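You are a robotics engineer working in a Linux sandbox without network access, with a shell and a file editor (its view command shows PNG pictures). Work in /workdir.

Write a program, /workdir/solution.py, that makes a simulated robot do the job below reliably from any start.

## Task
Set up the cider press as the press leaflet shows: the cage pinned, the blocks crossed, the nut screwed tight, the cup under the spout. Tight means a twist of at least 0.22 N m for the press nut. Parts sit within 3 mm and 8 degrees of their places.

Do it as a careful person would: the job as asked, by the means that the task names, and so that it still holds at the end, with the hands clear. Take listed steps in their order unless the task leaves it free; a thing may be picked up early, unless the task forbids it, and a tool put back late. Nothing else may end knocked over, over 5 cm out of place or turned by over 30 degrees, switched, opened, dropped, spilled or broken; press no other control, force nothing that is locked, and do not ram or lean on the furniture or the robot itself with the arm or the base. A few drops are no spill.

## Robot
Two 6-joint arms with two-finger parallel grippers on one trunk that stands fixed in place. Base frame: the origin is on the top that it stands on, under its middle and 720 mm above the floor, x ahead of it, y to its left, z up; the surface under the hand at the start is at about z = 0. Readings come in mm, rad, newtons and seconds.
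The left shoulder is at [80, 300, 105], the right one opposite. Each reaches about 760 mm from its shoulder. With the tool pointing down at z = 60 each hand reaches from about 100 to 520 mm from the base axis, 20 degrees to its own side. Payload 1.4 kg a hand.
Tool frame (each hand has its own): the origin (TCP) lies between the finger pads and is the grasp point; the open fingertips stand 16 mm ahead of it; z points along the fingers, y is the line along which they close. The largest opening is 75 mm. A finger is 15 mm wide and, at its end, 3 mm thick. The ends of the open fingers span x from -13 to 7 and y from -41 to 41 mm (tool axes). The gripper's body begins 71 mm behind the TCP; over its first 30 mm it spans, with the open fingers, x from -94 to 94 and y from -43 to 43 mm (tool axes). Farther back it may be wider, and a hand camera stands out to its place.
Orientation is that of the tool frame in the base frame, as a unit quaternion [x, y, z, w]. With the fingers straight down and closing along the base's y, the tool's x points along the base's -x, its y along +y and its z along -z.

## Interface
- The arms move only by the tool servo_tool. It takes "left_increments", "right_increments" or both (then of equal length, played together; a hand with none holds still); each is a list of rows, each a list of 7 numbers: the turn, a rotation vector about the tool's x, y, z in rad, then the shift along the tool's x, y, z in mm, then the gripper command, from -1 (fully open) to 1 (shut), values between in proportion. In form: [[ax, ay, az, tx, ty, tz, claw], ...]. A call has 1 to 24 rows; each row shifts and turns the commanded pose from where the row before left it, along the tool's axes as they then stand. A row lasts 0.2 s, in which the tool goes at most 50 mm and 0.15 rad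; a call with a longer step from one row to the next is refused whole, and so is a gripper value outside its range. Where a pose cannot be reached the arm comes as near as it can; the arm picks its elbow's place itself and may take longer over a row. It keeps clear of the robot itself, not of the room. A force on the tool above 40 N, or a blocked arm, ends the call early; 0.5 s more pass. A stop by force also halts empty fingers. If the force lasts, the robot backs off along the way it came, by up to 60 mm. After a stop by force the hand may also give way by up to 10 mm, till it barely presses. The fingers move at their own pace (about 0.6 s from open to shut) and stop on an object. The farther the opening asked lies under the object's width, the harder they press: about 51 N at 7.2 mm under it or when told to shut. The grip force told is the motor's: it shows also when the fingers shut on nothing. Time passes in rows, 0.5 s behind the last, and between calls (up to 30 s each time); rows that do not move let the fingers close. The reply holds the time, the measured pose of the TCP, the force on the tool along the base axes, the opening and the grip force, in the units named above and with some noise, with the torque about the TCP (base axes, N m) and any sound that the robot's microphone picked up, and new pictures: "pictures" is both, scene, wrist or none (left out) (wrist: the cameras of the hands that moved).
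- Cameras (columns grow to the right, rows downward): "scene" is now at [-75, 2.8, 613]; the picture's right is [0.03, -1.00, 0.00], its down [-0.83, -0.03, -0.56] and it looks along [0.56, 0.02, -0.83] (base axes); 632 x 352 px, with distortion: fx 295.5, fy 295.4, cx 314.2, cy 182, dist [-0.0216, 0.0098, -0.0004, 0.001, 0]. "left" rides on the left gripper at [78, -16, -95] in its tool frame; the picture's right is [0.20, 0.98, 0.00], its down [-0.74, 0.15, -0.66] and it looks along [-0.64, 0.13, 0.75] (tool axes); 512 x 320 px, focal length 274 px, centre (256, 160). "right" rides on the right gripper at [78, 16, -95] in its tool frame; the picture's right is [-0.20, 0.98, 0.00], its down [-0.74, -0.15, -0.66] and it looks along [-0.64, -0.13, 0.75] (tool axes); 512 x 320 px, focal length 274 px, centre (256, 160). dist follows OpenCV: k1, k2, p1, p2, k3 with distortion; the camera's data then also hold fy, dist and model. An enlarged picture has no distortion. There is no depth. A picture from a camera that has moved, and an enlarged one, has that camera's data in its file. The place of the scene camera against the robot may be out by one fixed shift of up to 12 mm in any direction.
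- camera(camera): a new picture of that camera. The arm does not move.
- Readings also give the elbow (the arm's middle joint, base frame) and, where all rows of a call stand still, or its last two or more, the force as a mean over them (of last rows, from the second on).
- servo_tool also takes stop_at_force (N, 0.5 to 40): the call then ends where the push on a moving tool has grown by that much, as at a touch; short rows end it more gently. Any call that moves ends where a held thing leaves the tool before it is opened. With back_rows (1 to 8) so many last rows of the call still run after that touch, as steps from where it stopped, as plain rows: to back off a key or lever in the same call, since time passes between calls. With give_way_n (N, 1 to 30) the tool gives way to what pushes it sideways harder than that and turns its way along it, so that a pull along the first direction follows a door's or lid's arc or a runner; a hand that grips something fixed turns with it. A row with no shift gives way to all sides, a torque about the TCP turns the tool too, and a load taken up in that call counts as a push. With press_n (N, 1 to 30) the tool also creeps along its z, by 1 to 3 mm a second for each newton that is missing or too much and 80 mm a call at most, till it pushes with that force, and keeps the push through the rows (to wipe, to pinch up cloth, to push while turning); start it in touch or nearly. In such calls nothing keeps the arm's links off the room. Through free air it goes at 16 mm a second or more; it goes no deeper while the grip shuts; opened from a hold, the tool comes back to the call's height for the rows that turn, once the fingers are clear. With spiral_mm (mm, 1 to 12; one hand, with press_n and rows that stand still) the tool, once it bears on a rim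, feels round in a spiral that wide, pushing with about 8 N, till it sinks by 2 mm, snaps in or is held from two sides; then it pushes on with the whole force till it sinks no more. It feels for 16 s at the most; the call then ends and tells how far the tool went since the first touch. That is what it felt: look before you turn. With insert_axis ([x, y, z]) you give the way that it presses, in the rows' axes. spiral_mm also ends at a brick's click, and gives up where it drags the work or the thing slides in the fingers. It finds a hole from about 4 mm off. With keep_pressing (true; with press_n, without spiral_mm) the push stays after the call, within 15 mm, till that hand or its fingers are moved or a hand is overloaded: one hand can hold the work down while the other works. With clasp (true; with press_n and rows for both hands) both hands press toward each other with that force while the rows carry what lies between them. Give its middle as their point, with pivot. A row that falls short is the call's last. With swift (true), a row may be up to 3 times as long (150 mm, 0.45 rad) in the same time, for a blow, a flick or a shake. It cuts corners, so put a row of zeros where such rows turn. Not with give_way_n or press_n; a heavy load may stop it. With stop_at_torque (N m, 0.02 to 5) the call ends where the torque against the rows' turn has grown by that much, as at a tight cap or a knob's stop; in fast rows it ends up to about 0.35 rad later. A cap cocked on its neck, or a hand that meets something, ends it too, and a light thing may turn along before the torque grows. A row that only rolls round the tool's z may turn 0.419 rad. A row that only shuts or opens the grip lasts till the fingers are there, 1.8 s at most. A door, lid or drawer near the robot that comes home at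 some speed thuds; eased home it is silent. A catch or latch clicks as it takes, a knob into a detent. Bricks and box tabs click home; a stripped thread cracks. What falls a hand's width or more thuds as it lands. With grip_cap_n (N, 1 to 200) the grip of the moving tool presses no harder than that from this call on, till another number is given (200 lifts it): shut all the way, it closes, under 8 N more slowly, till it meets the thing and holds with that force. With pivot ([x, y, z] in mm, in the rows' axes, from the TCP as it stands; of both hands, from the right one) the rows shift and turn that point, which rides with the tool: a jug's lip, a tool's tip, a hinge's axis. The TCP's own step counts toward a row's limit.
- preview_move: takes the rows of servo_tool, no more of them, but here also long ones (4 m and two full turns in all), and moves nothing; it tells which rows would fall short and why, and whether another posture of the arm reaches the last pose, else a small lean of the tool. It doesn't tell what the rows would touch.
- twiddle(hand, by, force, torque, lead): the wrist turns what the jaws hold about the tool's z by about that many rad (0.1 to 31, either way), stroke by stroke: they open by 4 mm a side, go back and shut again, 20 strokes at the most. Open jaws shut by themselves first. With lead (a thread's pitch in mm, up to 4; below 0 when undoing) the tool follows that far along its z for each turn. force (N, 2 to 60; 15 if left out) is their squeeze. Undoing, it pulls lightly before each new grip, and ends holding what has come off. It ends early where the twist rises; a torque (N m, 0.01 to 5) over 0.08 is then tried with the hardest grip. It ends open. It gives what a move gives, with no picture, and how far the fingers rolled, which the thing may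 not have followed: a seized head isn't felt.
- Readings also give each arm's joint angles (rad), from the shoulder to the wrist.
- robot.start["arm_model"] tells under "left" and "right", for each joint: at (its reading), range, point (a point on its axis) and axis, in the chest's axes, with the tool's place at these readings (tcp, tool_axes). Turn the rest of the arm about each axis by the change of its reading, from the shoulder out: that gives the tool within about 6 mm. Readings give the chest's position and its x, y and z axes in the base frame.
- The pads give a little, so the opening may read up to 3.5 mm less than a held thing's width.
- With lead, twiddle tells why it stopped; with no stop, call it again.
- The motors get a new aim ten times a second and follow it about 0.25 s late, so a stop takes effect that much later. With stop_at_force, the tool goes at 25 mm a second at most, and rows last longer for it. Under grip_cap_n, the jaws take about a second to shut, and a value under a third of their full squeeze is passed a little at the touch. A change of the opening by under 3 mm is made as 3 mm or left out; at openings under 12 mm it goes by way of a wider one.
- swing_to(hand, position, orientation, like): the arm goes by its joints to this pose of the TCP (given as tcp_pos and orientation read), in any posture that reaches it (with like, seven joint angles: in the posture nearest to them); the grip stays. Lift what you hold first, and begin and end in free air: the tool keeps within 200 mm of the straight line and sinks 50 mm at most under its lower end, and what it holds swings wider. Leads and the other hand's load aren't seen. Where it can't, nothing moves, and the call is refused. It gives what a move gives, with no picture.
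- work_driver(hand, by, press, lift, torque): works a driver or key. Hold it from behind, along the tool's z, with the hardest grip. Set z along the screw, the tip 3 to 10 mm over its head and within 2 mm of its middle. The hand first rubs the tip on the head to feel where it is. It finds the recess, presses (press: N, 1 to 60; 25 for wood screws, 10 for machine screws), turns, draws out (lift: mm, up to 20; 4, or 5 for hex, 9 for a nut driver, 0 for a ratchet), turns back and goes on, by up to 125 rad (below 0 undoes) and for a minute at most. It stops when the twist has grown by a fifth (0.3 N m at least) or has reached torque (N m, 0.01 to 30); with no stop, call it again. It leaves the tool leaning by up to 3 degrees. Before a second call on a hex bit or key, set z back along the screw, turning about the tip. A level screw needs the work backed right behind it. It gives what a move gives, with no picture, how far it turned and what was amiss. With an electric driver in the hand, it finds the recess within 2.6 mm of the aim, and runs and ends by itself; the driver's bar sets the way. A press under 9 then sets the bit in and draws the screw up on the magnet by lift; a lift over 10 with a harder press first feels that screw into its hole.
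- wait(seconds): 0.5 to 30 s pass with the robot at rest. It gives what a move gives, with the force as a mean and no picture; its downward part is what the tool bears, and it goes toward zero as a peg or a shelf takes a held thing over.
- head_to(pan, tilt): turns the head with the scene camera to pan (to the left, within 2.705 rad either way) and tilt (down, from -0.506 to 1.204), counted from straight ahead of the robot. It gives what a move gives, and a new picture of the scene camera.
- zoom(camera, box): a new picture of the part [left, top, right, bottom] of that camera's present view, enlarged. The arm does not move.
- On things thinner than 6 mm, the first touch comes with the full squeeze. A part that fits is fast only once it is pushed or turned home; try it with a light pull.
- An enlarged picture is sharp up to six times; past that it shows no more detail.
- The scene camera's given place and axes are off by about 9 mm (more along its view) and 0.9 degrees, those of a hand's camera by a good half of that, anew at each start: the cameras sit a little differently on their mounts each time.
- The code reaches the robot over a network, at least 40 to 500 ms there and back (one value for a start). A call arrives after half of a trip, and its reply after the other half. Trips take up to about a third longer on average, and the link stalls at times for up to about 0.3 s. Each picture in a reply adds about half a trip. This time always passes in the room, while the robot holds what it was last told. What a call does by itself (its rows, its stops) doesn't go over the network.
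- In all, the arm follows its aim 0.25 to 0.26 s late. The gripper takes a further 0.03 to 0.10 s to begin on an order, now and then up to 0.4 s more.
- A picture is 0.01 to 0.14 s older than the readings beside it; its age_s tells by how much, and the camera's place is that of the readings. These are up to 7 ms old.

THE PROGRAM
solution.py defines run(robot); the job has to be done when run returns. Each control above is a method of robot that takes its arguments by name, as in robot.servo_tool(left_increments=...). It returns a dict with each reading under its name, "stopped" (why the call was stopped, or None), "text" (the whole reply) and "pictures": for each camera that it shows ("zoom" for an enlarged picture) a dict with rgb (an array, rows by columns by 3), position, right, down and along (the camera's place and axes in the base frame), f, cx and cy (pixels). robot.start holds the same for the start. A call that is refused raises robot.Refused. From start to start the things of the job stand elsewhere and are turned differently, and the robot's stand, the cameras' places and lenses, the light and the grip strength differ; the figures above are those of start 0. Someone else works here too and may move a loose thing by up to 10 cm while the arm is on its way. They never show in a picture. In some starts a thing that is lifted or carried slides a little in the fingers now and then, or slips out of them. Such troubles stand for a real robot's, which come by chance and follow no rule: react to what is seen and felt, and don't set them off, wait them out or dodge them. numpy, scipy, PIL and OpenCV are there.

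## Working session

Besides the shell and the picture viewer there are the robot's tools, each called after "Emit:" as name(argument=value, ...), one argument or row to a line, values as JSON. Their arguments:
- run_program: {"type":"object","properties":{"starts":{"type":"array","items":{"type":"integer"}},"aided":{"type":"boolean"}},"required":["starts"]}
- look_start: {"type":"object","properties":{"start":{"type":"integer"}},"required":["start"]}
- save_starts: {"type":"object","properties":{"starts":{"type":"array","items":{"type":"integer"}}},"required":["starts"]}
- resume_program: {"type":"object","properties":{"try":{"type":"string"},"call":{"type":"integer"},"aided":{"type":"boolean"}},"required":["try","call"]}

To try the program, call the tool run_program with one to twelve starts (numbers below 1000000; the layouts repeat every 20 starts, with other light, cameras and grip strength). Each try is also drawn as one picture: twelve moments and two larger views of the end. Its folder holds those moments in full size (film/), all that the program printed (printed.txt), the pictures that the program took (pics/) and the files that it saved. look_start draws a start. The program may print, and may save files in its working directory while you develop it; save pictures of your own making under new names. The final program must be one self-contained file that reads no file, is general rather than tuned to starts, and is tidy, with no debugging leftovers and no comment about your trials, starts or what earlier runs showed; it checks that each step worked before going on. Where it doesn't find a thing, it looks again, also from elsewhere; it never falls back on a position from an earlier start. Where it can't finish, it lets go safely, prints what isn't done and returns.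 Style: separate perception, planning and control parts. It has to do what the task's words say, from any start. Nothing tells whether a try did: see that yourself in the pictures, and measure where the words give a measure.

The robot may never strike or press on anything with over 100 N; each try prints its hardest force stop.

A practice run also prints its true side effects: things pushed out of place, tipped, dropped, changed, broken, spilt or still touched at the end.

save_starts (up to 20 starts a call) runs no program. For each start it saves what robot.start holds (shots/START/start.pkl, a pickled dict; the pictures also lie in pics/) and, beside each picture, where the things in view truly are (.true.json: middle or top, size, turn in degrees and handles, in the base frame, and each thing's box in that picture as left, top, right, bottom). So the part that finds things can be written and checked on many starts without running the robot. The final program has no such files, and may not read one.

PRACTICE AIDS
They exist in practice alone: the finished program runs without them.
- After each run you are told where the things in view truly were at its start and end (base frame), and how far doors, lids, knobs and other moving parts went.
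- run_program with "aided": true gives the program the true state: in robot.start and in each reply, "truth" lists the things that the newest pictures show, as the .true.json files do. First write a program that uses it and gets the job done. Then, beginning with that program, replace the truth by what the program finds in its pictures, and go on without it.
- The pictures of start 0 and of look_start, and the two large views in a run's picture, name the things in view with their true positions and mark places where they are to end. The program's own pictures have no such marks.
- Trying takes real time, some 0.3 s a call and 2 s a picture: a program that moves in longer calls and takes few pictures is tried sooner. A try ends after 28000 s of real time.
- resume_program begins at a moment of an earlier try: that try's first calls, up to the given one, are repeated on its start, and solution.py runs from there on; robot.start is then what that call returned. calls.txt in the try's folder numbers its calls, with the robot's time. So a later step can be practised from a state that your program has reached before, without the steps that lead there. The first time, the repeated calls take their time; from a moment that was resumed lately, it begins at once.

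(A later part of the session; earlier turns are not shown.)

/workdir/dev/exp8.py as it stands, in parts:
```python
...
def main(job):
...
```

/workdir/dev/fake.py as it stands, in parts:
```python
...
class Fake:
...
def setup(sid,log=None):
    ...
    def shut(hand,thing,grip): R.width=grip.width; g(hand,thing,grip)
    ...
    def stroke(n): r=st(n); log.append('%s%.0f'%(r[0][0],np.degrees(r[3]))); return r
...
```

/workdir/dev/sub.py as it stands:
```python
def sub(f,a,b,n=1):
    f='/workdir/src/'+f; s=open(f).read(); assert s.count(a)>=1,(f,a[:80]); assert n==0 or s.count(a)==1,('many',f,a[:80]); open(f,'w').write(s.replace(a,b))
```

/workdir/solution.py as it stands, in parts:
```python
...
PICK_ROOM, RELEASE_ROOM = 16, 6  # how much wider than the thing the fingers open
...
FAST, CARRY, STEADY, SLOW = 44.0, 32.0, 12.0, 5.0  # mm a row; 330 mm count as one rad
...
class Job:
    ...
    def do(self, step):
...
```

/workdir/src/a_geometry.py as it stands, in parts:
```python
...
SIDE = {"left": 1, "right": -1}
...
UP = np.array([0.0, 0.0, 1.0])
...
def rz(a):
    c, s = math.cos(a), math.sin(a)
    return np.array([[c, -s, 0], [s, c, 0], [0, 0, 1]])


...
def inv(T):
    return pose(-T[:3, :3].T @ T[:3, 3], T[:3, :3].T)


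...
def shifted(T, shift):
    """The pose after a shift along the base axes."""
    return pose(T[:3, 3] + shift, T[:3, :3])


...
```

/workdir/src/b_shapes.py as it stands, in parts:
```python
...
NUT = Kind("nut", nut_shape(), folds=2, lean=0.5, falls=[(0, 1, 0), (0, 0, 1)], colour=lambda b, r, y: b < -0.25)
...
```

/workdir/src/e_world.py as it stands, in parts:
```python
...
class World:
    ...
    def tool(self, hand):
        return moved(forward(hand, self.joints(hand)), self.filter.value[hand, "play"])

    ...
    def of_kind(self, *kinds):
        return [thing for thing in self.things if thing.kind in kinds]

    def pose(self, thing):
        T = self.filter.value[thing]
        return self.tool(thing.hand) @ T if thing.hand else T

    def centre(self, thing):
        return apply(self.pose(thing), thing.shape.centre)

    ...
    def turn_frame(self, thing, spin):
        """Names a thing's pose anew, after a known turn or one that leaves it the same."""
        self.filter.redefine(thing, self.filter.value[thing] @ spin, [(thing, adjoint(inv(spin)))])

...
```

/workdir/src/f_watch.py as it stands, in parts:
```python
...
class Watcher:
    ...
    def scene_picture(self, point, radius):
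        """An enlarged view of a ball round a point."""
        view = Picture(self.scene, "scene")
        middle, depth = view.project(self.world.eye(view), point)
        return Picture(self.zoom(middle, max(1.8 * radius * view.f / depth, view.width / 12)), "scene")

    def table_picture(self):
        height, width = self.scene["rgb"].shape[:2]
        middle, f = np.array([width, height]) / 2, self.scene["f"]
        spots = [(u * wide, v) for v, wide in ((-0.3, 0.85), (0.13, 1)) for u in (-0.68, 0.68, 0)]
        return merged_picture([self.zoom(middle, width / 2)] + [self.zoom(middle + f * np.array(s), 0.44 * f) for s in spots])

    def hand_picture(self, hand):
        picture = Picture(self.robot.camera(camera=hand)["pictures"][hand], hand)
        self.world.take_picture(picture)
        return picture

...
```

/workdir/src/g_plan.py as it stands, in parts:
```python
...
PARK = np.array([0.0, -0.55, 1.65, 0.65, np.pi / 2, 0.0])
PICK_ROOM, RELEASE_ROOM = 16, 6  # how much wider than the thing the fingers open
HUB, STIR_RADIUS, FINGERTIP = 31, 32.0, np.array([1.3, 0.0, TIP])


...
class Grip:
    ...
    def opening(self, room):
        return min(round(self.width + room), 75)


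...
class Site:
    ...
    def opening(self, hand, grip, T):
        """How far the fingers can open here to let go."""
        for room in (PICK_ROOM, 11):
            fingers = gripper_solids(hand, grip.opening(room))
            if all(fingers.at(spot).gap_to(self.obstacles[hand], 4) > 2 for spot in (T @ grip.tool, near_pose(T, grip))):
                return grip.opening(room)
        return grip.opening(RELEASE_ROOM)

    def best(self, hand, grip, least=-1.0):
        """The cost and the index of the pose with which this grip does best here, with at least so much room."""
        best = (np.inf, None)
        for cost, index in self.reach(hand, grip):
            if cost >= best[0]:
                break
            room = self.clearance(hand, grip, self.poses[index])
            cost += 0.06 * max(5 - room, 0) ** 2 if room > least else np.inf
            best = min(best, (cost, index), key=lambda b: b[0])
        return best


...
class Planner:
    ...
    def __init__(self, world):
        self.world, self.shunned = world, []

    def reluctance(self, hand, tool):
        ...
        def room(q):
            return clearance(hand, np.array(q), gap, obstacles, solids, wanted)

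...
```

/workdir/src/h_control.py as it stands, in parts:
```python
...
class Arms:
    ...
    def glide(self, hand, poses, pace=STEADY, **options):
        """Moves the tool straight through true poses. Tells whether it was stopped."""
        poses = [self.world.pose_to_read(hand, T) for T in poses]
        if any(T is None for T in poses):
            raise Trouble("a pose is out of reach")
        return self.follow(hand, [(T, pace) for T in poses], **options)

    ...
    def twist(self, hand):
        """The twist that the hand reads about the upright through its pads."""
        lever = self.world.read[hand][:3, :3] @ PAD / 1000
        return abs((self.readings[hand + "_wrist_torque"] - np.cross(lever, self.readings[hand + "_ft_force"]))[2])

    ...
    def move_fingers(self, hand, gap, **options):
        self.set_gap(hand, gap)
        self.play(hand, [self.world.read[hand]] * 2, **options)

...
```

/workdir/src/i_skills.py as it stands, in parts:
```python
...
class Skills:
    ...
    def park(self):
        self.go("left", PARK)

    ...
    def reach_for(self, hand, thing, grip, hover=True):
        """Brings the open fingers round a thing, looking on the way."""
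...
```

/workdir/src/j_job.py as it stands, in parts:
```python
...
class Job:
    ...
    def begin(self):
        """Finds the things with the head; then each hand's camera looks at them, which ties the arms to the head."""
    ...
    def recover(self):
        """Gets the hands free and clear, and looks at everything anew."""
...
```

```bash
cd /workdir; cat src/j_job.py; cat dev/rec.py build.py
```

```text
# ======================================================================================
# The job
# ======================================================================================

MOST_TRIES, MOST_TROUBLES, MOST_NUT_MOVES = 7, 16, 24


class Job:
    def __init__(self, robot):
        self.world = World(robot.start)
        self.watcher, self.planner, self.arms = Watcher(robot, self.world), Planner(self.world), Arms(robot, self.world)
        self.skills = Skills(self.world, self.watcher, self.planner, self.arms)
        self.steps, self.tight = leaflet_steps(), False

    # ---- finding things

    def begin(self):
        """Finds the things with the head; then each hand's camera looks at them, which ties the arms to the head."""
        world, watcher = self.world, self.watcher
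        self.skills.unfold()
        watcher.aim_head()
        watcher.survey()
        for hand in SIDE:
            own = [world.centre(t) for t in world.of_kind(*PARTS) if (world.centre(t)[1] > 0) == (hand == "left")]
            views = [(np.median(own, axis=0), 370)] if own else []
            for point, distance in views + [(world.centre(press), 330) for press in world.of_kind(PRESS)]:
                picture = self.skills.look_from(hand, point, distance)
                if picture:
                    watcher.calibrate(picture)
                    watcher.observe(picture, most=10)

    def look_for(self, kind):
        """Looks for things of a kind: with the head, then with the hands wherever the head does not see."""
        watcher, tried = self.watcher, []
        self.skills.park()
        watcher.survey()
        for press in self.world.of_kind(PRESS) if kind in watcher.missing() else ():
            watcher.search_fall(self.world.centre(press))
        while kind in watcher.missing() and len(tried) < 12:
            spots = np.array([p for p in watcher.unseen if all(norm(p - other) > 90 for other in tried)])
            if not len(spots):
                return
            point = spots[(np.linalg.norm(spots[:, None] - spots, axis=-1) < 110).sum(1).argmax()]
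            tried.append(point)
            picture = self.skills.look_from("left" if point[1] > 0 else "right", point)
            if picture:
                watcher.observe(picture)
                watcher.search(picture, (point[:2] - 150, point[:2] + 150))

    def look_again(self, kind):
        """Looks for the things of a kind, and at each loose one from near by."""
        self.look_for(kind)
        for thing in self.loose(kind):
            centre = self.world.centre(thing)
            if picture := self.skills.look_from("left" if centre[1] > 0 else "right", centre, 280):
                self.watcher.observe(picture, [thing])

    def review(self):
        """With the arms out of the way, looks closely at the press and at all that is in place."""
        self.skills.park()
        things = [self.press()] + [thing for thing in map(self.occupant, self.steps) if thing]
        self.watcher.zoom_on(apply(self.world.pose(self.press()), [-30, 0, 110]), 130, things)

    # ---- what is where

    def press(self):
        if not self.world.of_kind(PRESS):
            raise Trouble("the press is not found")
        return self.world.of_kind(PRESS)[0]

    def goal(self, step):
        """A part's place. The second half and the pins go by the eyes that are there."""
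        world, T = self.world, self.world.pose(self.press()) @ step.place
        if step.kind is HIGH_HALF and (low := self.occupant(self.steps[0])):
            return pose([*world.pose(low)[:2, 3], T[2, 3]], rz(heading(world.pose(low)) + np.pi))
        if step.kind is PIN and all(halves := [self.occupant(s) for s in self.steps[:2]]):
            eyes = [apply(world.pose(half), [side * step.place[0, 3], 0, 56]) for half, side in zip(halves, (1, -1))]
            return pose([*(0.35 * eyes[0] + 0.65 * eyes[1])[:2], T[2, 3]], T[:3, :3])
        return T

    def occupant(self, step):
        """The thing that is at a step's place, well or badly; None if there is none."""
        goal = self.world.pose(self.press()) @ step.place
        for thing in self.world.of_kind(step.kind):
            sideways, upward, angle = step.misfit(self.world.pose(thing), goal)
            if not (thing.lost or thing.hand) and sideways < 16 and -14 < upward < 32 and angle < 0.6:
                return thing

    def loose(self, kind):
        placed = [self.occupant(step) for step in self.steps if step.kind is kind]
        return [thing for thing in self.world.of_kind(kind) if not thing.lost and thing not in placed]

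    def in_place(self, step):
        """Tells whether a step is done. A part that has just been put down is held to closer limits than the task's."""
        thing = self.occupant(step)
        if not thing or step.kind is NUT:
            return bool(thing) and self.tight
        sideways, upward, angle = step.misfit(self.world.pose(thing), self.goal(step))
        share = 1.0 if step.passed else min(0.45 + 0.15 * step.tries, 0.95)
        step.passed = sideways < 3 * share and abs(upward) < 3 and angle < 0.135 * share
        return step.passed

    def locked(self, step):
        """The pins hold the cage, and the nut holds the stack."""
        holders = [s for s in self.steps if s.kind is (PIN if step.kind in HALVES else NUT if step.kind in STACKED else None)]
        return bool(holders) and all(map(self.occupant, holders))

    def next_step(self):
        return next((step for step in self.steps if not self.in_place(step) and not self.locked(step)), None)

    def way(self, step):
        return step.way @ self.goal(step)[:3, :3].T

    def landmarks(self, step):
        halves = [self.occupant(s) for s in self.steps[:2] if step.kind in HALVES + (PIN, LID) and s is not step]
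        return [self.press(), *filter(None, halves)]

    def site(self, step, thing, way=None, turned=None):
        return Site(self.planner, thing, lambda: self.goal(step), self.way(step) if way is None else way, RELEASE_ROOM,
                    turned or step.spins, self.landmarks(step))

    # ---- doing a step

    def plan(self, step):
        """The best way to bring a part to a step's place. One that lies on the press comes first."""
        world, planner, there = self.world, self.planner, self.occupant(step)
        picks = [planner.pick_site(there, self.way(step))] if there else map(planner.pick_site, self.loose(step.kind))
        plans = filter(None, (planner.transfer(pick, self.site(step, pick.thing)) for pick in picks))
        axis = world.pose(self.press())[:2, 3]
        return min(plans, key=lambda plan: plan.cost - 10 * (norm(world.centre(plan.thing)[:2] - axis) < 105), default=None)

    def pull_near(self, kind):
        for thing in self.loose(kind) if kind in (PLATE, WASHER) else ():
            if how := self.planner.drag(thing):
                self.skills.drag(thing, *how)

    def make_room(self):
        """Parts that lie so near the press that it would bar the hand once it is built up are moved away first."""
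        world, planner, press = self.world, self.planner, self.world.pose(self.press())
        for kind, step in {step.kind: step for step in self.steps[2:]}.items():
            ahead = [s.kind.shape.solids.at(press @ s.place) for s in self.steps[:self.steps.index(step)]]
            for thing in self.loose(kind):
                if norm((world.centre(thing) - press[:3, 3])[:2]) < 290 and not planner.taking(planner.pick_site(thing, ahead=ahead), 3.5):
                    if plan := planner.transfer(planner.pick_site(thing), self.site(step, thing), ahead):
                        self.skills.take(plan)
                        self.skills.put(planner.spot_site(thing, plan.spot, RELEASE_ROOM), surely=False)

    def bring(self, step):
        """Takes a part, anew from a spot on the table if no one grip will do, and puts it in its place."""
        skills = self.skills
        for _ in range(3):
            plan = self.plan(step)
            for remedy in (self.look_again, self.pull_near):
                if not plan:
                    remedy(step.kind)
                    plan = self.plan(step)
            if not plan:
                raise Trouble(f"no {step.kind.name} is found within reach")
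            skills.take(plan)
            if plan.spot is None:
                return skills.put(self.site(step, plan.thing))
            skills.put(self.planner.spot_site(plan.thing, plan.spot, RELEASE_ROOM), surely=False)
        raise Trouble(f"no grip on the {step.kind.name} suits its place")

    def take_up(self, thing, way):
        plan = self.planner.taking(self.planner.pick_site(thing, way))
        if not plan:
            raise Trouble(f"the fingers cannot get at the {thing.kind.name}")
        self.skills.take(plan)

    def adjust(self, step, thing):
        """Lifts a part a little and puts it right."""
        self.take_up(thing, [3 * UP])
        return self.skills.put(self.site(step, thing, [3 * UP], [step.nearest_spin(self.world.pose(thing), self.goal(step))]))

    def screw(self, step, nut):
        """Runs the nut down till about a turn is left, and does the rest in a grip, which does not push the press."""
        def turns_left():
            return ((inv(self.world.pose(self.press())) @ self.world.pose(nut))[2, 3] - NUT_SEAT) / PITCH

        if nut.misses:
            self.skills.park()
            self.watcher.find_turn(nut, self.watcher.scene_picture(self.world.centre(nut), 65))
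        for _ in range(MOST_NUT_MOVES):
            if turns_left() > 1.9:
                self.skills.stir(nut, 2 * np.pi * min(turns_left() - 1.1, 3.0), self.landmarks(step))
            elif self.skills.stroke(nut):
                self.tight = True
                return
        raise Trouble("the nut does not seat")

    def do(self, step):
        thing = self.occupant(step)
        sideways, upward, angle = step.misfit(self.world.pose(thing), self.goal(step)) if thing else (np.inf,) * 3
        if step.kind is NUT and thing and (thing.threaded or (sideways < 3 and upward < 3 and angle < 0.12)):
            return self.screw(step, thing)
        for other in reversed(self.steps):
            if other.lies_on(step) and (cover := self.occupant(other)):
                self.take_up(cover, self.way(other))
                self.skills.set_down(cover)
        near = sideways < 8 and abs(upward) < 3 and step.kind not in (PIN, NUT)
        if not (self.adjust(step, thing) if near else self.bring(step)):
            raise Trouble(f"{step.name} does not show in its place")

    def recover(self):
        """Gets the hands free and clear, and looks at everything anew."""
        world, skills, watcher = self.world, self.skills, self.watcher
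        for hand in SIDE:
            skills.withdraw(hand)
            if self.arms.load[hand]:
                skills.set_down(self.arms.load[hand])
        skills.park()
        world.jolt(1.0, 0.02)
        for thing in [thing for thing in world.things if thing.fallen]:
            world.things.remove(thing)
            watcher.fallen.add(thing.kind)
            watcher.search_fall(world.centre(thing))
        watcher.survey()

    def advance(self):
        """Does the first step that is not done. Tells whether there is more to do."""
        if not self.world.of_kind(PRESS):
            self.look_for(PRESS)
        step = self.next_step()
        if not step or step.kind is NUT:
            self.review()
            step = self.next_step()
        if not step or step.tries == MOST_TRIES:
            return False
        if step is self.steps[0]:
            self.make_room()
        step.tries += 1
        self.do(step)
        return True

    def leave(self):
        """Lets go of whatever is still held, as low as the hand gets, and takes the hands clear."""
        for hand in SIDE:
            if self.arms.load[hand]:
                thing = self.arms.load[hand]
                drop = apply(self.world.pose(thing), thing.shape.hull)[:, 2].min()
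                self.arms.glide(hand, [shifted(self.world.tool(hand), -drop * UP)], SLOW, stop_at_force=8)
                self.arms.release(hand, self.arms.width[hand] + PICK_ROOM)
                self.skills.withdraw(hand)
        self.skills.park()

    def report(self):
        found = self.world.of_kind(PRESS)
        left = [step.name for step in self.steps if not (found and self.in_place(step))]
        print("Not done: " + ", ".join(left) + "." if left else "The press is set up.")

    def run(self):
        action, troubles = self.begin, 0
        while action and troubles < MOST_TROUBLES:
            try:
                action = None if action() is False else self.advance
            except Trouble as trouble:
                print(f"Trouble: {trouble}.")
                action, troubles = self.recover, troubles + 1
        try:
            self.leave()
        except Trouble as trouble:
            print(f"Trouble: {trouble}.")
        self.report()


def run(robot):
    Job(robot).run()
# ---- practice add-on: watchdog + recorder
import signal, pickle, time, traceback
LOG = []; EVENTS = []; STATE = {'calls': 0, 'job': None}
class Recorder:
    def __init__(self, robot):
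        self.robot, self.start, self.Refused = robot, robot.start, robot.Refused
        LOG.append(('start', {}, self.strip(robot.start)))
    def strip(self, r):
        e = {k: v for k, v in r.items() if k not in ('pictures', 'text')}
        e['pictures'] = {c: {k: v for k, v in p.items() if k != 'rgb'} for c, p in r.get('pictures', {}).items()}
        if r.get('stopped') or any(w in r.get('text', '') for w in ('sound', 'heard')): e['text'] = r.get('text')
        return e
    def __getattr__(self, name):
        def call(**kw):
            STATE['calls'] += 1
            try: r = getattr(self.robot, name)(**kw)
            except self.Refused as e:
                LOG.append((name, kw, {'refused': str(e)})); raise
            LOG.append((name, kw, self.strip(r))); return r
        return call
def note(tag, **data):
    job = STATE['job']; w = job.world
    EVENTS.append(dict(tag=tag, call=STATE['calls'], things=[(t.kind.name, w.pose(t), t.hand, t.lost) for t in w.things],
                       tools={h: w.tool(h) for h in SIDE}, doubt={h: w.doubt(h) for h in SIDE}, **data))
def traced(cls, name):
    inner = getattr(cls, name)
    def outer(self, *a, **k):
        t = time.process_time(); label = ' '.join(str(getattr(x, 'name', None) or getattr(getattr(x, 'kind', None), 'name', '')) for x in a).strip()
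        note('>' + name, label=label)
        try: return inner(self, *a, **k)
        except Trouble as e: note('!' + name, label=str(e)); raise
        finally: note('<' + name, label=label, cpu=time.process_time() - t)
    setattr(cls, name, outer)
def recorded(robot, main, limit=9000):
    def boom(*a): raise RuntimeError('watchdog')
    signal.signal(signal.SIGALRM, boom); signal.alarm(limit)
    for name in ('begin', 'take', 'lower', 'let_go', 'do', 'recover', 'look_for', 'screw'):
        if hasattr(Job, name): traced(Job, name)
    traced(Watcher, 'observe'); traced(Watcher, 'survey')
    try:
        STATE['job'] = job = Job(Recorder(robot)); main(job)
    except Exception: print(traceback.format_exc()[-700:])
    signal.alarm(0)
    pickle.dump((LOG, EVENTS), open('log.pkl', 'wb'))
def start_id(robot):
    return {295.5: 0, 276.4: 1, 238.8: 2, 282.9: 3, 229.6: 4, 272.0: 5, 234.1: 6, 251.2: 7, 238.6: 8, 248.5: 9, 271.7: 10, 229.5: 11, 240.0: 12, 230.0: 13, 253.5: 14, 244.6: 15, 296.8: 16, 221.0: 17, 282.1: 18, 275.8: 19}.get(round(robot.start['pictures']['scene']['f'], 1), -1)
def run(robot):
    recorded(robot, lambda job: job.run())
"""build.py [addon.py ...]: joins src/*.py (and, for practice, add-ons) into solution.py"""
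import glob, sys
text = "".join(open(f).read() for f in sorted(glob.glob("/workdir/src/*.py")))
for f in sys.argv[1:]:
    text += "\n\n" + open(f).read()
compile(text, "solution.py", "exec")
open("/workdir/solution.py", "w").write(text)
print(len(text.splitlines()), "lines")
```

```bash
cd /workdir; cat dev/fake.py dev/plan2.py dev/perc.py dev/ops8.py dev/replay.py dev/show.py dev/common.py dev/t3.py
```

```text
"""fake.py starts..: runs the job on a kinematic stand-in, where the estimate is the truth"""
import sys; sys.path.insert(0,'/workdir/dev')
from common import *
load_src('z', globals())
np.set_printoptions(precision=2, suppress=True, linewidth=170)
BY={k.name:k for k in KINDS}
class Refused(Exception): pass
class Fake:
    Refused=Refused
    def __init__(s,sid):
        s.start=pickle.load(open(f'/workdir/shots/{sid}/start.pkl','rb')); s.T={h:read_pose(s.start,h) for h in SIDE}; s.gap={h:75. for h in SIDE}; s.clock=0; s.width=0; s.calls=0; s.pics=0; s.torque=lambda:0
    def servo_tool(s,left_increments=None,right_increments=None,**kw):
        for h,rows in (('left',left_increments),('right',right_increments)):
            if not rows: continue
            assert 1<=len(rows)<=24,len(rows)
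            for r in rows:
                assert norm(r[:3])<=0.15 and norm(r[3:6])<=50,r
                s.T[h]=moved(s.T[h],np.array(r[3:6]+r[:3])); q=inverse(h,s.T[h]); assert joint_room(q)>-0.01,(h,q)
                s.gap[h]=max(37.5*(1-r[6]),s.width if r[6]==1 else 0)
            s.clock+=0.2*len(rows)
        s.clock+=0.65; s.calls+=1; out={'stopped':None,'clock':s.clock}
        for h in SIDE: out.update({h+'_tcp_pos':s.T[h][:3,3],h+'_orientation':Rotation.from_matrix(s.T[h][:3,:3]).as_quat(),h+'_finger_gap':s.gap[h],h+'_joint angles':np.insert(inverse(h,s.T[h]),2,0),h+'_wrist_torque':[0,0,s.torque()],h+'_ft_force':[0,0,0]})
        return out
def seat(W,t):
    pts=apply(W.pose(t),t.shape.skin); W.filter.value[t]=shifted(W.pose(t),-UP*(pts[:,2]-W.ground(pts).clip(max=17 if t.kind is PLATE else 10)).min())
def setup(sid,log=None):
    R=Fake(sid); J=Job(R); W=J.world; V=J.watcher; log=[] if log is None else log
    for n,T in pickle.load(open(f'/workdir/tmp/L{sid}.pkl','rb')): W.add(BY[n],T)
    for t in W.things:
        if t.kind in PARTS: seat(W,t)
    V.unseen=V.unseen[:0]
    def pic(*a): R.pics+=1; R.clock+=0.5; return True
    def observe(p,focus=(),most=0): W.filter.cov*=0.3; return list(focus)
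    V.survey=V.search_fall=V.aim_head=V.hand_picture=V.scene_picture=V.table_picture=V.find_turn=pic; V.calibrate=lambda p:0; V.observe=observe
    g=J.arms.shut
    def shut(hand,thing,grip): R.width=grip.width; g(hand,thing,grip)
    J.arms.shut=shut; u=J.arms.set_gap
    def set_gap(hand,gap):
        if gap: R.width=0
        u(hand,gap)
    J.arms.set_gap=set_gap; tk=J.skills.take
    def take(p):
        if p.spot is not None or p.cost>2.5: log.append('%s:%s%.1f%s'%(p.thing.kind.name[:4],p.hand[0],p.cost,'' if p.spot is None else ' via'))
        tk(p)
    J.skills.take=take; st=J.planner.stroke; si=J.planner.stir
    def stroke(n): r=st(n); log.append('%s%.0f'%(r[0][0],np.degrees(r[3]))); return r
    def stir(n): r=si(n); log.append('stir %s%.2f'%(r[0][0],math.acos(-r[1][2,2]))); return r
    J.planner.stroke,J.planner.stir=stroke,stir
    R.torque=lambda: 0.6*any(t.threaded and W.pose(t)[2,3]<W.pose(J.press())[2,3]+NUT_SEAT for t in W.things)
    return R,J
if __name__=='__main__':
    MOST_TROUBLES=3
    for sid in map(int,sys.argv[1:]):
        log=[]; R,J=setup(sid,log); t=time.process_time(); J.run(); print(sid,'clock %.0f calls %d pics %d cpu %.0f'%(R.clock,R.calls,R.pics,time.process_time()-t),' '.join(log),flush=True)
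"""plan2.py starts..: plans every step (teleporting the parts) and tells what limits those without a plan"""
from fake import *
from collections import Counter
def why(site,hand,grip,T,W):
    tool,near=T@grip.tool,near_pose(T,grip); wide=grip.opening(site.room); out=[]
    O=[(t.kind.name[:5],W.solids(t)) for t in W.things if t is not site.thing]+[('room',ROOM)]
    for nm,spot,gap,w in [('grip',tool,wide,0)]+[('way',shifted(tool,s),round(grip.width),0) for s in site.way]+[('near',near,wide,2)]:
        q=inverse(hand,spot)
        if q is None: out.append((-9,nm+':reach')); continue
        F=link_frames(hand,q); L=[l.at(f) for l,f in zip(LINKS,F)]; G=gripper_solids(hand,gap).at(F[-1])
        for n,p in (('fing',fingers_shape(gap).solids.at(F[-1])),('palm',PALMS[hand].at(F[-1])),('arm',Solids.joined(L[1:]))):
            out+=[(p.gap_to(o)+2.5*('cage' in m or 'block' in m and o.radii.max()>100)-w,f'{nm}:{n}-{m}') for m,o in O]
        out+=[(G.gap_to(L[2])-2-w,nm+':self'),(G.gap_to(Solids.joined(L[:2]))+6-w,nm+':self01')]
    out+=[(gripper_solids(hand,wide).at(s).gap_to(site.thing.shape.solids.at(T),8)+1.5,'own') for s in (tool,near)]
    return min(out)
def limits(site,W,P):
    res=[]
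    for hand,grip in P.choices(site.thing):
        for c,i in site.reach(hand,grip)[:24]: res.append((site.clearance(hand,grip,site.poses[i]),hand,grip,i))
    res.sort(key=lambda r:-r[0]); rs=[(why(site,h,g,site.poses[i],W),h) for r,h,g,i in res[:25]]; rs.sort(key=lambda r:-r[0][0])
    return 'reach %d, ok %s, best %s'%(len(res),dict(Counter(r[1][0] for r in res if r[0]>-1)),['%s %.0f %s'%(h[0],*w) for w,h in rs[:3]])
def check(J,verbose=True):
    W,P=J.world,J.planner; line=[]; bad=[]
    def take(p): line.append('EARLY %s(%s%.1f)'%(p.thing.kind.name[:4],p.hand[0],p.cost)); W.filter.value[p.thing]=p.spot
    def drag(t,hand,tool,shift):
        line.append('DRAG %s %s%s'%(t.kind.name[:4],hand[0],shift[:2].round())); T=W.pose(t); W.filter.value[t]=pose(T[:3,3]+shift,rz(heading(T))); seat(W,t)
    J.skills.take,J.skills.put,J.skills.drag=take,lambda *a,**k:0,drag; t0=time.process_time(); J.make_room(); line.append('{%.0fs}'%(time.process_time()-t0))
    for st in J.steps:
        t0=time.process_time()
        for n in range(3):
            plan=J.plan(st)
            if not plan: J.pull_near(st.kind); plan=J.plan(st)
            if not plan or plan.spot is None: break
            line.append('%s via(%s%.1f)'%(st.kind.name[:4],plan.hand[0],plan.cost)); W.filter.value[plan.thing]=plan.spot
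        placed=[J.occupant(s) for s in J.steps]; loose=[t for t in W.of_kind(st.kind) if t not in placed]
        if not loose: line.append('(no %s)'%st.kind.name); loose=[W.add(st.kind,np.eye(4))]; plan=None
        elif not plan or plan.spot is not None:
            bad.append((st.name,loose[0]))
            if verbose:
                th=loose[0]; print('   NO PLAN',st.name,W.centre(th).round(),'tilt %.0f'%np.degrees(tilt(W.pose(th))))
                print('      pick',limits(P.pick_site(th),W,P)); print('      place',limits(J.site(st,th),W,P))
        elif plan.cost>2.5: line.append('%s %s%.1f'%(st.kind.name[:4],plan.hand[0],plan.cost))
        if time.process_time()-t0>12: line.append('[%.0fs]'%(time.process_time()-t0))
        W.filter.value[plan.thing if plan else loose[0]]=J.goal(st)
    return line,bad
if __name__=='__main__':
    for sid in map(int,sys.argv[1:]):
        R,J=setup(sid); line,bad=check(J); print(sid,' '.join(line),flush=True)
"""perc.py RUN [from to] [show calls..]: replays a try's perception with the present source and compares it with the truth"""
from show import *
from replay import Replay
import cv2
BY={k.name:k for k in KINDS}; NAME={k:n for n,k in TRUE.items()}
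CENTRE.update({'press':np.array([-12.0,0,104.5]),'nut':np.array([0,0,13.]),'cup':np.array([0,0,19.]),'pin':np.array([0,0,35.]),'washer':np.array([0,0,5.]),'plate':np.array([0,0,6.]),'block':np.array([0,0,11.])})
def true_of(truth,kind,c):
    ts=[t for t in truth if t['name']==NAME.get(kind)]
    return min(ts,key=lambda t:norm(np.array(t['centre'])-c),default=None)
def overlay(W,P,sc=2,things=None,eye=None):
    im=cv2.resize(P.rgb[:,:,::-1],None,fx=sc,fy=sc,interpolation=cv2.INTER_CUBIC); im=np.clip((im/255.)**0.6*280,0,255).astype('u1')
    th=things or [(t.shape,W.pose(t)) for t in W.things if not t.lost]; eye=W.eye(P) if eye is None else eye
    rb=Watcher.robot_blockers(type('o',(),{'world':W}),P) if W else []
    if W and P.camera!='scene': th.append((fingers_shape(W.gap[P.camera]),W.tool(P.camera)))
    for k,(sh,T) in enumerate(th):
        own=isinstance(sh,Group)
        s=Samples(sh,T,P,eye,[(o.solids.at(X),-0.3) for o,X in th if X is not T]+([] if own else rb),most=130)
        for p in s.pixels: cv2.circle(im,tuple(np.round((p+0.5)*sc*4-2).astype(int)),4,(255,255,0) if own else (0,255,0),-1,cv2.LINE_AA,2)
    return im
def montage(ims,cols,out='/workdir/tmp/m.png'):
    H=max(i.shape[0] for i in ims);Wd=max(i.shape[1] for i in ims)
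    ims=[cv2.copyMakeBorder(i,0,H-i.shape[0],0,Wd-i.shape[1],0) for i in ims]
    while len(ims)%cols: ims.append(np.zeros_like(ims[0]))
    cv2.imwrite(out,np.vstack([np.hstack(ims[i:i+cols]) for i in range(0,len(ims),cols)]))
def replay(run,upto=10**9,each=None):
    R=Replay(run); f=f'/workdir/runs/{run}/ops.pkl'
    OPS=pickle.load(open(f,'rb')) if os.path.exists(f) else [e for e in R.EV if 'op' in e]
    W=World(R.start); V=Watcher(R,W); S=type('S',(),{})(); S.W,S.V,S.R,S.truth,S.P=W,V,R,{},None
    def thing(d):
        ts=[t for t in W.things if t.kind.name==d[0] and t.hand==d[2]]
        t=min(ts,key=lambda t:norm(W.centre(t)-d[1]),default=None)
        return t if t and norm(W.centre(t)-d[1])<45 else None
    zooms=[]; V.table_picture=lambda: merged_picture(zooms[-7:])
    for i,(n,kw,r) in enumerate(R.LOG):
        if i>upto: break
        if 'refused' in r: continue
        if i and 'clock' in r: W.take(r)
        S.i,S.reply=i,r
        if n in('camera','zoom','head_to'):
            c,d=list(R.reply(i)['pictures'].items())[0]
            if n=='head_to': V.scene=d
            elif n=='zoom': zooms=zooms[-7:]+[d]; S.P=Picture(d,'scene')
            else: S.P=Picture(d,c); W.take_picture(S.P)
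        ops=[o for o in OPS if o['call']==i]
        for o in ops:
            t=thing(o['thing']) if 'thing' in o else None; S.focus=[]
            if o['op']=='observe': S.focus=[t for t in map(thing,o['focus']) if t]; S.shown=V.observe(S.P,S.focus,o['most'])
            elif o['op']=='calibrate': V.calibrate(S.P)
            elif o['op']=='survey': V.survey()
            elif o['op']=='search': V.search(S.P,o['box'])
            elif t is None: print(i,'no thing for',o['op'],o.get('thing'))
            elif o['op']=='turn_frame': W.turn_frame(t,min(spins(t.kind),key=lambda s:norm(rotvec((inv(W.pose(t)@s)@o['pose'])[:3,:3]))))
            elif o['op']=='attach': W.attach(t,o['hand'],o['tool'])
            elif o['op']=='detach': W.detach(t)
            if each: each(S,o)
        if each and not ops and n in('camera','zoom'): S.focus=[]; each(S,{'op':'picture'})
    return S
def errors(S,ts):
    out=[]
    for t in ts:
        T=S.W.pose(t); c=apply(T,CENTRE[t.kind.name]); tr=true_of(S.reply.get('truth',[]),t.kind,c)
        if tr: out.append('%s%s%s %s t%.0f/%d'%(t.kind.name[:4],'*'*bool(t.hand),'' if t in S.shown else '?',c-tr['centre'],np.degrees(tilt(T)),tr['tilt']))
    return ' | '.join(out)
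if __name__=='__main__':
    run=sys.argv[1]; a,b=map(int,sys.argv[2:4]); show=list(map(int,sys.argv[4:])); ims=[]
    def each(S,o):
        if a<=S.i and o['op']=='observe' and S.focus: print(S.i,S.P.camera[0],errors(S,S.focus))
        if S.i in show and o['op'] in('observe','picture'):
            ims.append(overlay(S.W,S.P,float(os.environ.get('SC',1.25)))); cv2.putText(ims[-1],str(S.i),(3,16),0,0.6,(0,255,255),2)
    replay(run,b,each)
    if ims: montage(ims,int(os.environ.get('COLS',2)))
"""makes ops.pkl for run 008 by replaying its own solution"""
import sys; sys.path.insert(0,'/workdir/dev')
from replay import Replay, Ended
import pickle, numpy as np, os
run=sys.argv[1]; g={}; exec(open(f'/workdir/runs/{run}/solution.py').read(),g)
R=Replay(run); OPS=[]; job=g['Job'](R); W=job.world; g['STATE']['job']=job; g['note']=lambda *a,**k:0
def who(t): return (t.kind.name,W.centre(t),t.hand)
depth=[0]
def wrap(cls,name,make,after=False):
    inner=getattr(cls,name)
    def outer(self,*a,**k):
        top=not depth[0]; d=make(*a,**k) if top else None; depth[0]+=1
        try: r=inner(self,*a,**k)
        finally: depth[0]-=1
        if top: OPS.append(dict(op=name,call=R.i,**d)); 
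        if top and name=='turn_frame': OPS[-1]['pose']=W.pose(a[0])
        return r
    setattr(cls,name,outer)
wrap(g['Watcher'],'observe',lambda p,focus=(),most=5:dict(focus=[who(t) for t in focus],most=most))
wrap(g['Watcher'],'calibrate',lambda p:{}); wrap(g['Watcher'],'survey',lambda:{}); wrap(g['Watcher'],'search',lambda p,box:dict(box=box))
wrap(g['World'],'turn_frame',lambda t,s:dict(thing=who(t))); wrap(g['World'],'detach',lambda t:dict(thing=who(t)))
inner=g['Arms'].grasp
def grasp(self,hand,thing,grip,cap):
    d=who(thing); inner(self,hand,thing,grip,cap); OPS.append(dict(op='attach',call=R.i,thing=d,hand=hand,tool=grip.tool))
g['Arms'].grasp=grasp
try: g['main'](job)
except Ended as e: print(run,'ended',e,len(R.LOG))
pickle.dump(OPS,open(f'/workdir/runs/{run}/ops.pkl','wb')); print(run,R.i,len(R.LOG),len(OPS))
"""Replays a recorded try offline: Replay(run) is a robot that gives the recorded replies."""
import sys; sys.path.insert(0,'/workdir/dev')
from common import *
import cv2
class Ended(Exception): pass
def pic_files(run):
    LOG,EV=pickle.load(open(f'/workdir/runs/{run}/log.pkl','rb')); files=sorted(glob.glob(f'/workdir/runs/{run}/pics/*.png'),key=lambda f:int(os.path.basename(f).split('_')[0])); out={}; k=0
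    for i,(n,kw,r) in enumerate(LOG):
        P=r.get('pictures',{})
        for f in files[k:k+len(P)]:
            c=os.path.basename(f)[:-4].split('_')[1]; assert c in P,(i,f); out[i,c]=f
        k+=len(P)
    return LOG,EV,out
class Replay:
    class Refused(Exception): pass
    def __init__(s,run,upto=10**9):
        s.LOG,s.EV,s.files=pic_files(run); s.i=0; s.upto=upto; s.start=s.reply(0)
    def reply(s,i):
        r=dict(s.LOG[i][2]); r['pictures']={c:{**p,'rgb':cv2.imread(s.files[i,c])[:,:,::-1].copy()} for c,p in r.get('pictures',{}).items()}; r.setdefault('text',''); return r
    def __getattr__(s,name):
        def call(**kw):
            if s.i+1>=min(len(s.LOG),s.upto+1) or s.LOG[s.i+1][0]!=name: raise Ended((s.i,name))
            s.i+=1
            if 'refused' in s.LOG[s.i][2]: raise s.Refused(s.LOG[s.i][2]['refused'])
            return s.reply(s.i)
        return call
if __name__=='__main__':
    # replay.py RUN cols scale calls...: montage with the estimate (after that picture) drawn in
    load_src('z',globals()); import numpy as np
    run=sys.argv[1]; R=Replay(run); cols=int(sys.argv[2]); sc=float(sys.argv[3]); BY={k.name:k for k in KINDS}; ims=[]
    W=World(R.start)
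    for i in map(int,sys.argv[4:]):
        r=R.reply(i); c,d=list(r['pictures'].items())[0]; P=Picture(d,'scene' if c=='zoom' else c)
        e=[e for e in R.EV if e['call']==i and e['tag']=='<observe' and 'eye' in e]
        im=cv2.resize(P.rgb[:,:,::-1],None,fx=sc,fy=sc,interpolation=cv2.INTER_CUBIC); im=np.clip((im/255.)**0.7*270,0,255).astype('u1')
        if e:
            th=[(BY[n].shape,T) for n,T,h,l in e[0]['things'] if not l]
            for sh,T in th:
                s=Samples(sh,T,P,e[0]['eye'],[(o.solids.at(X),-0.3) for o,X in th if X is not T],most=250)
                for p in s.pixels: cv2.circle(im,tuple(np.round((p+0.5)*sc*4-2).astype(int)),3,(0,255,0),-1,cv2.LINE_AA,2)
        cv2.putText(im,str(i),(3,16),0,0.6,(0,255,255),2); ims.append(im)
    H=max(i.shape[0] for i in ims);Wd=max(i.shape[1] for i in ims)
    ims=[cv2.copyMakeBorder(i,0,H-i.shape[0],0,Wd-i.shape[1],0) for i in ims]
    while len(ims)%cols: ims.append(np.zeros_like(ims[0]))
    cv2.imwrite('/workdir/tmp/m.png',np.vstack([np.hstack(ims[i:i+cols]) for i in range(0,len(ims),cols)]))
"""show.py RUN [from to]: lists the calls and events of a recorded try"""
import sys; sys.path.insert(0,'/workdir/dev')
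from common import *
load_src('z', globals())
from dims import KINDS as TK
np.set_printoptions(precision=1, suppress=True, linewidth=170)
TRUE={'low-eyed cage half':LOW_HALF,'high-eyed cage half':HIGH_HALF,'locking pin':PIN,'half-moon lid':LID,'pressing block':BLOCK,'thrust plate':PLATE,'thrust washer':WASHER,'tasting cup':CUP,'press nut':NUT,'cider press':PRESS}
CENTRE={k.name:np.array(TK[n][1],float) for n,k in TRUE.items() if n in TK}
def load(run): return pickle.load(open(f'/workdir/runs/{run}/log.pkl','rb'))
def line(i,c):
    name,kw,r=c; s='%3d %-6s'%(i,name[:6])
    for h in SIDE:
        if h+'_increments' in kw and 'refused' not in r:
            R=np.array(kw[h+'_increments']); s+=' t%.0f %s n%d d%.1f -> %s F%s gap %.1f'%(r['clock'],h[0],len(R),norm(R[:,3:6].sum(0)),np.array(r[h+'_tcp_pos']),np.array(r[h+'_ft_force']).round(0),r[h+'_finger_gap'])
    s+=' '.join(' %s=%s'%(k,v) for k,v in kw.items() if 'incr' not in k and k!='box')
    if r.get('stopped'): s+=' STOP '+r['stopped'][:110]
    if 'refused' in r: s+=' REFUSED '+r['refused']
    if r.get('text'): s+=' '.join(l for l in r['text'].split('\n') if 'sound' in l or 'heard' in l)
    return s
if __name__=='__main__':
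    LOG,EV=load(sys.argv[1]); a,b=(int(v) for v in sys.argv[2:4]) if len(sys.argv)>3 else (0,-1)
    for i,c in enumerate(LOG):
        if a<=i<=b: print(line(i,c))
        for e in EV:
            if e['call']==i and (e['tag'][0]=='!' or e['tag'][0]=='>' and e['tag'] not in('>observe','>let_go','>survey')) and (b<0 or a<=i<=b): print('   ',i,e['tag'],e.get('label',''),end='' if b<0 else '\n')
import sys, pickle, time, json, glob, os
_src = os.path.join(os.path.dirname(os.path.abspath(__file__)), '..', 'src')
def load_src(upto='z', g=None):
    for f in sorted(glob.glob(_src + '/*.py')):
        if os.path.basename(f)[0] <= upto: exec(compile(open(f).read(), f, 'exec'), g)
def tour(run):
    import cv2
    log = pickle.load(open(f'/workdir/runs/{run}/log.pkl', 'rb')); out = {}; last = None; prev = None
    for e in log:
        if 'right_tcp_pos' in e and 'left_tcp_pos' in e: prev = last; last = e
        if 'pic' in e:
            d = dict(e['pic']); d['rgb'] = cv2.imread(f"/workdir/runs/{run}/im_{e['name']}.png")[:, :, ::-1].copy()
            d['cam'] = e['cam']; d['r'] = last; d['prev'] = prev; out[e['name']] = d
    return out
from perc import *
def track(run,name):
    LOG,EV=load(run); last=[]
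    for i,(n,kw,r) in enumerate(LOG):
        cur=[(t['centre'],t['yaw'],t['tilt']) for t in r.get('truth',[]) if name in t['name']]
        for c in cur:
            if all(norm(np.subtract(c[0],l[0]))>4 for l in last): print(i,c,end='; '); last.append(c)
    print()
if __name__=='__main__': track(*sys.argv[1:])
```

```bash
cd /workdir; export OMP_NUM_THREADS=1 OPENBLAS_NUM_THREADS=1
cat > tmp/e1.py <<'EOF'
import sys; sys.path.insert(0,'/workdir/dev')
from sub import sub
sub('g_plan.py','''    def best(self, hand, grip, least=-1.0):
        """The cost and the index of the pose with which this grip does best here, with at least so much room."""
        best = (np.inf, None)
''','''    def best(self, hand, grip, least=None):
        """The cost and the index of the pose with which this grip does best here, with at least so much room."""
        best, least = (np.inf, None), least or self.planner.least_room
''')
sub('g_plan.py','''        self.world, self.shunned = world, []
''','''        self.world, self.shunned, self.least_room = world, [], USUAL_ROOM
''')
sub('g_plan.py','''PICK_ROOM, RELEASE_ROOM = 16, 6  # how much wider than the thing the fingers open
''','''PICK_ROOM, RELEASE_ROOM = 16, 6  # how much wider than the thing the fingers open
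USUAL_ROOM, SCANT_ROOM = -1.0, -3.0  # the least free room, less the solids' slack
''')
sub('j_job.py','''    def make_room(self):''','''    def dare_more(self, _):
        self.planner.least_room = SCANT_ROOM

    def make_room(self):''')
sub('j_job.py','''            plan = self.plan(step)
            for remedy in (self.look_again, self.pull_near):''','''            self.planner.least_room = USUAL_ROOM
            plan = self.plan(step)
            for remedy in (self.look_again, self.pull_near, self.dare_more):''')
EOF
python3 tmp/e1.py
cat > dev/rec.py <<'EOF'
# ---- practice add-on: watchdog + recorder
import signal, pickle, time, traceback
LOG = []; EVENTS = []; STATE = {'calls': 0, 'job': None, 'depth': 0}
class Recorder:
    def __init__(self, robot):
        self.robot, self.start, self.Refused = robot, robot.start, robot.Refused
        LOG.append(('start', {}, self.strip(robot.start)))
    def strip(self, r):
        e = {k: v for k, v in r.items() if k not in ('pictures', 'text')}
        e['pictures'] = {c: {k: v for k, v in p.items() if k != 'rgb'} for c, p in r.get('pictures', {}).items()}
        if r.get('stopped') or any(w in r.get('text', '') for w in ('sound', 'heard', 'microphone')): e['text'] = r.get('text')
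        return e
    def __getattr__(self, name):
        def call(**kw):
            STATE['calls'] += 1
            try: r = getattr(self.robot, name)(**kw)
            except self.Refused as e:
                LOG.append((name, kw, {'refused': str(e)})); raise
            LOG.append((name, kw, self.strip(r))); return r
        return call
def snapshot():
    w = STATE['job'].world
    return [(t.kind.name, w.pose(t), t.hand, t.lost, t.fitted, t.threaded, t.fallen) for t in w.things]
def note(tag, **data):
    EVENTS.append(dict(tag=tag, call=STATE['calls'], **data))
def label_of(a):
    out = []
    for x in a:
        x = getattr(x, 'thing', x)
        out.append(x if isinstance(x, str) else str(getattr(x, 'name', None) or getattr(getattr(x, 'kind', None), 'name', '')))
    return ' '.join(filter(None, out))
def traced(cls, name):
    inner = getattr(cls, name)
    def outer(self, *a, **k):
        t = time.process_time(); label = label_of(a)
        if a and isinstance(a[0], Transfer): label += ' %s %.1f%s' % (a[0].hand, a[0].cost, ' via' * (a[0].spot is not None))
        note('>' + name, label=label)
        try: return inner(self, *a, **k)
        except Trouble as e: note('!' + name, label=str(e)); raise
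        finally: note('<' + name, label=label, cpu=time.process_time() - t)
    setattr(cls, name, outer)
def pack(x):
    w = STATE['job'].world
    if isinstance(x, Thing): return {'thing': w.things.index(x) if x in w.things else None}
    if isinstance(x, Picture): return {'picture': x.camera}
    return type(x)(map(pack, x)) if isinstance(x, (list, tuple)) else x
def logged(cls, name):
    inner = getattr(cls, name)
    def outer(self, *a, **k):
        top = not STATE['depth'] and STATE['job']
        if top: e = dict(tag='op', op=name, args=pack(a), kw=k, before=snapshot(), fallen=[x.name for x in STATE['job'].watcher.fallen])
        STATE['depth'] += 1
        try: r = inner(self, *a, **k)
        finally: STATE['depth'] -= 1
        if top:
            w = STATE['job'].world
            EVENTS.append(dict(e, call=STATE['calls'], after=snapshot(), result=pack(r), tools={h: w.tool(h) for h in SIDE}))
        return r
    setattr(cls, name, outer)
def recorded(robot, main, limit=12000):
    def boom(*a): raise RuntimeError('watchdog')
    signal.signal(signal.SIGALRM, boom); signal.alarm(limit)
    for name in ('begin', 'do', 'recover', 'look_for', 'look_again', 'screw', 'adjust', 'review', 'make_room', 'leave'): traced(Job, name)
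    for name in ('take', 'lower', 'let_go', 'drag', 'stir', 'stroke', 'set_down', 'withdraw'): traced(Skills, name)
    for name in ('observe', 'calibrate', 'survey', 'search', 'find_turn'): logged(Watcher, name)
    for name in ('turn_frame', 'attach', 'detach', 'jolt', 'loosen'): logged(World, name)
    try:
        STATE['job'] = job = Job(Recorder(robot)); main(job)
    except Exception: print(traceback.format_exc()[-700:])
    signal.alarm(0)
    pickle.dump((LOG, EVENTS), open('log.pkl', 'wb'))
def start_id(robot):
    return {295.5: 0, 276.4: 1, 238.8: 2, 282.9: 3, 229.6: 4, 272.0: 5, 234.1: 6, 251.2: 7, 238.6: 8, 248.5: 9, 271.7: 10, 229.5: 11, 240.0: 12, 230.0: 13, 253.5: 14, 244.6: 15, 296.8: 16, 221.0: 17, 282.1: 18, 275.8: 19}.get(round(robot.start['pictures']['scene']['f'], 1), -1)
def run(robot):
    recorded(robot, lambda job: job.run())
EOF
cd dev; (timeout 500 python3 fake.py 11 3 15 > ../tmp/f1.txt 2>&1 &  timeout 500 python3 fake.py 2 8 14 > ../tmp/f2.txt 2>&1; wait); cat ../tmp/f1.txt ../tmp/f2.txt; cat exp8.py
```

```text
The press is set up.
11 clock 710 calls 247 pics 222 cpu 39 bloc:r6.7 via stir r0.45 stir r0.45 r103 l95 r112 l95 r103
The press is set up.
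3 clock 783 calls 274 pics 249 cpu 27 plat:r4.1 via high:l2.5 via bloc:r3.5 via bloc:r3.2 via stir r0.45 stir r0.45 r103 l86 r95 l86 r95 l86
Trouble: no lid is found within reach.
Trouble: no lid is found within reach.
Trouble: no lid is found within reach.
Not done: the near lid, the left lower block, the right lower block, the far upper block, the near upper block, the thrust plate, the washer, the press nut, the cup.
15 clock 237 calls 83 pics 97 cpu 9 bloc:r3.4 via high:l2.5 via
The press is set up.
2 clock 764 calls 269 pics 245 cpu 46 low-:l2.5 via high:l2.5 via bloc:r2.9 bloc:r3.5 via stir r0.45 stir r0.45 r103 l86 r95 l86 r95 l86
The press is set up.
8 clock 802 calls 281 pics 255 cpu 54 low-:l4.2 via high:l2.5 via bloc:r3.5 via bloc:r3.4 via bloc:r3.2 wash:l3.1 stir r0.45 stir r0.45 r103 l86 r95 l86 r95 l86
The press is set up.
14 clock 768 calls 269 pics 246 cpu 40 high:l2.5 via bloc:r3.6 via bloc:r3.5 via bloc:r3.1 stir r0.45 stir r0.45 r103 l86 r95 l86 r95 l86
MODE = {'turn': True, 'turns': 3}
def stir_path(job, hand, R, centre, a0, a1, z0, z1):
    n = max(2, int(abs(a1 - a0) / 0.2))
    return [pose(np.array([centre[0] + STIR_RADIUS * math.cos(a), centre[1] + STIR_RADIUS * math.sin(a), z]) - R @ FINGERTIP, R)
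            for a, z in zip(np.linspace(a0, a1, n + 1), np.linspace(z0, z1, n + 1))]
def screw(self, step, nut):
    world, arms, hand = self.world, self.arms, nut.hand
    press = world.of_kind(PRESS)[0]
    def snap(): 
        self.watcher.hand_picture(hand); self.watcher.scene_picture(apply(world.pose(press), [0, 0, 200]), 50); note('snap')
    arms.glide(hand, [shifted(world.tool(hand), -3 * UP)], 2, stop_at_force=15); snap()
    if MODE['turn']:
        for part in range(2):
            axis = pose(apply(world.pose(press), [0, 0, 200])); T = world.tool(hand)
            arms.glide(hand, [axis @ pose([0, 0, PITCH * a / 2 / np.pi], rz(a)) @ inv(axis) @ T for a in np.linspace(0, -FIRST_TURN / 2, 6)[1:]], 25); snap()
    self.let_go(nut, [press]); snap()
    centre = apply(world.pose(press), [0, 0, 200]); z = world.pose(nut)[2, 3] + 10; a = heading(world.pose(nut)) + np.pi / 2
    R = tool_pose([0, 0, 0], math.atan2(centre[1] - 300 * SIDE[hand], centre[0] - 60), 0.45 if hand == 'right' else 0.7)[:3, :3]
    arms.move_fingers(hand, 0)
    first = stir_path(self, hand, R, centre, a, a - 1, z, z)[0]
    self.go_to(hand, shifted(first, 28 * UP)); self.watcher.look(hand, [press]); first = stir_path(self, hand, R, apply(world.pose(press), [0, 0, 200]), a, a - 1, z, z)[0]
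    arms.settle(hand, shifted(first, 28 * UP), 1.5); arms.glide(hand, [first], SLOW, stop_at_force=TOUCH)
    centre = apply(world.pose(press), [0, 0, 200])
    for k in range(2 * MODE['turns']):
        z1 = max(z - PITCH / 2, MODE.get('floor', 0))
        stopped = arms.glide(hand, stir_path(self, hand, R, centre, a, a - np.pi, z, z1)[1:], 8 if k < MODE.get('free', 99) else 5, **({} if k < MODE.get('free', 99) else {'stop_at_force': 16}))
        a, z = a - np.pi, z1; snap()
        if stopped: break
    arms.glide(hand, [shifted(world.tool(hand), 30 * UP)]); snap()
Job.screw = screw
def main(job):
    sid = start_id(job.watcher.robot); S = job.steps
    job.begin()
    todo = {4: [12], 6: [12, 13], 7: [0, 1, 2, 3], 11: [0, 1, 2, 3], 13: list(range(4, 13)), 10: [4, 5, 6, 7, 13]}[sid]
    if sid == 6: MODE['turn'] = False
    if sid == 13: MODE.update(turns=8, free=6, floor=195)
    for i in todo:
        for _ in range(2):
            try: job.do(S[i]); break
            except Trouble as trouble:
                print(i, trouble); job.recover()
    job.park(); job.watcher.table_picture()
def run(robot):
    recorded(robot, main, 3000)
```

```bash
cd /workdir; cat > dev/exp9.py <<'EOF'
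MOST_TROUBLES = 7
def nut_test(job, sid):
    global TIGHT_TWIST, SEATED_TWIST
    S = job.steps; job.begin()
    for _ in range(5):
        try:
            if not job.tight: job.do(S[12])
        except Trouble as trouble:
            print(trouble); job.recover()
    nut = job.world.of_kind(NUT)[0]; world, arms, skills = job.world, job.arms, job.skills
    note('>extra')
    hand, grip, spin, angle = job.planner.stroke(nut)
    world.turn_frame(nut, spin); skills.reach_for(hand, nut, grip, hover=False); arms.shut(hand, nut, grip)
    def turn(by, pace, **options):
        axis, T = pose(world.pose(nut)[:3, 3]), world.tool(hand)
        arc = [axis @ pose(R=rz(-a)) @ inv(axis) @ T for a in np.linspace(0, by, round(8 * abs(by)) + 2)]
        return arms.glide(hand, arc[1:], pace, **options)
    if sid == 0:
        for n in range(22):
            turn(0.04, SLOW)
            if arms.twist(hand) > 2.5: break
    else:
        for n in range(6): turn(0.03, SLOW)
        for n in range(14): turn(-0.03, SLOW)
        for n in range(14): turn(0.03, SLOW)
    job.watcher.hand_picture(hand); job.watcher.scene_picture(world.centre(nut), 130)
    arms.move_fingers(hand, grip.opening(PICK_ROOM)); arms.glide(hand, [shifted(world.tool(hand), 28 * UP)], 9)
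    skills.park(); job.watcher.table_picture()
def run(robot):
    sid = start_id(robot)
    recorded(robot, (lambda job: nut_test(job, sid)) if sid in (0, 4) else (lambda job: job.run()), 7000)
EOF
python3 build.py dev/rec.py dev/exp9.py
cat > tmp/chk.py <<'EOF'
import sys; sys.path.insert(0,'/workdir/dev')
import fake, os
g=fake.__dict__; exec(open('/workdir/dev/rec.py').read(),g); os.chdir('/workdir/tmp')
for cls,names in ((g['Job'],('begin','do','screw')),(g['Skills'],('take','lower','stroke'))):
    for n in names: g['traced'](cls,n)
for n in ('turn_frame', 'attach', 'detach', 'jolt', 'loosen'): g['logged'](g['World'],n)
R,J=fake.setup(0); g['STATE']['job']=J; J.steps=J.steps[12:13]*2; J.begin(); J.do(J.steps[0]); J.do(J.steps[0])
import pickle; print(len(pickle.dumps(g['EVENTS'])), [ (e['tag'],e.get('label'),e.get('op')) for e in g['EVENTS']][:20])
EOF
OMP_NUM_THREADS=1 python3 tmp/chk.py
```

```text
2750 lines
37913 [('>begin', '', None), ('<begin', '', None), ('>do', 'the press nut', None), ('>take', 'nut left 1.1', None), ('op', None, 'turn_frame'), ('op', None, 'attach'), ('<take', 'nut left 1.1', None), ('>lower', 'nut', None), ('op', None, 'loosen'), ('<lower', 'nut', None), ('op', None, 'detach'), ('<do', 'the press nut', None), ('>do', 'the press nut', None), ('>screw', 'the press nut nut', None), ('op', None, 'turn_frame'), ('op', None, 'loosen'), ('op', None, 'jolt'), ('op', None, 'turn_frame'), ('op', None, 'loosen'), ('op', None, 'jolt')]
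```

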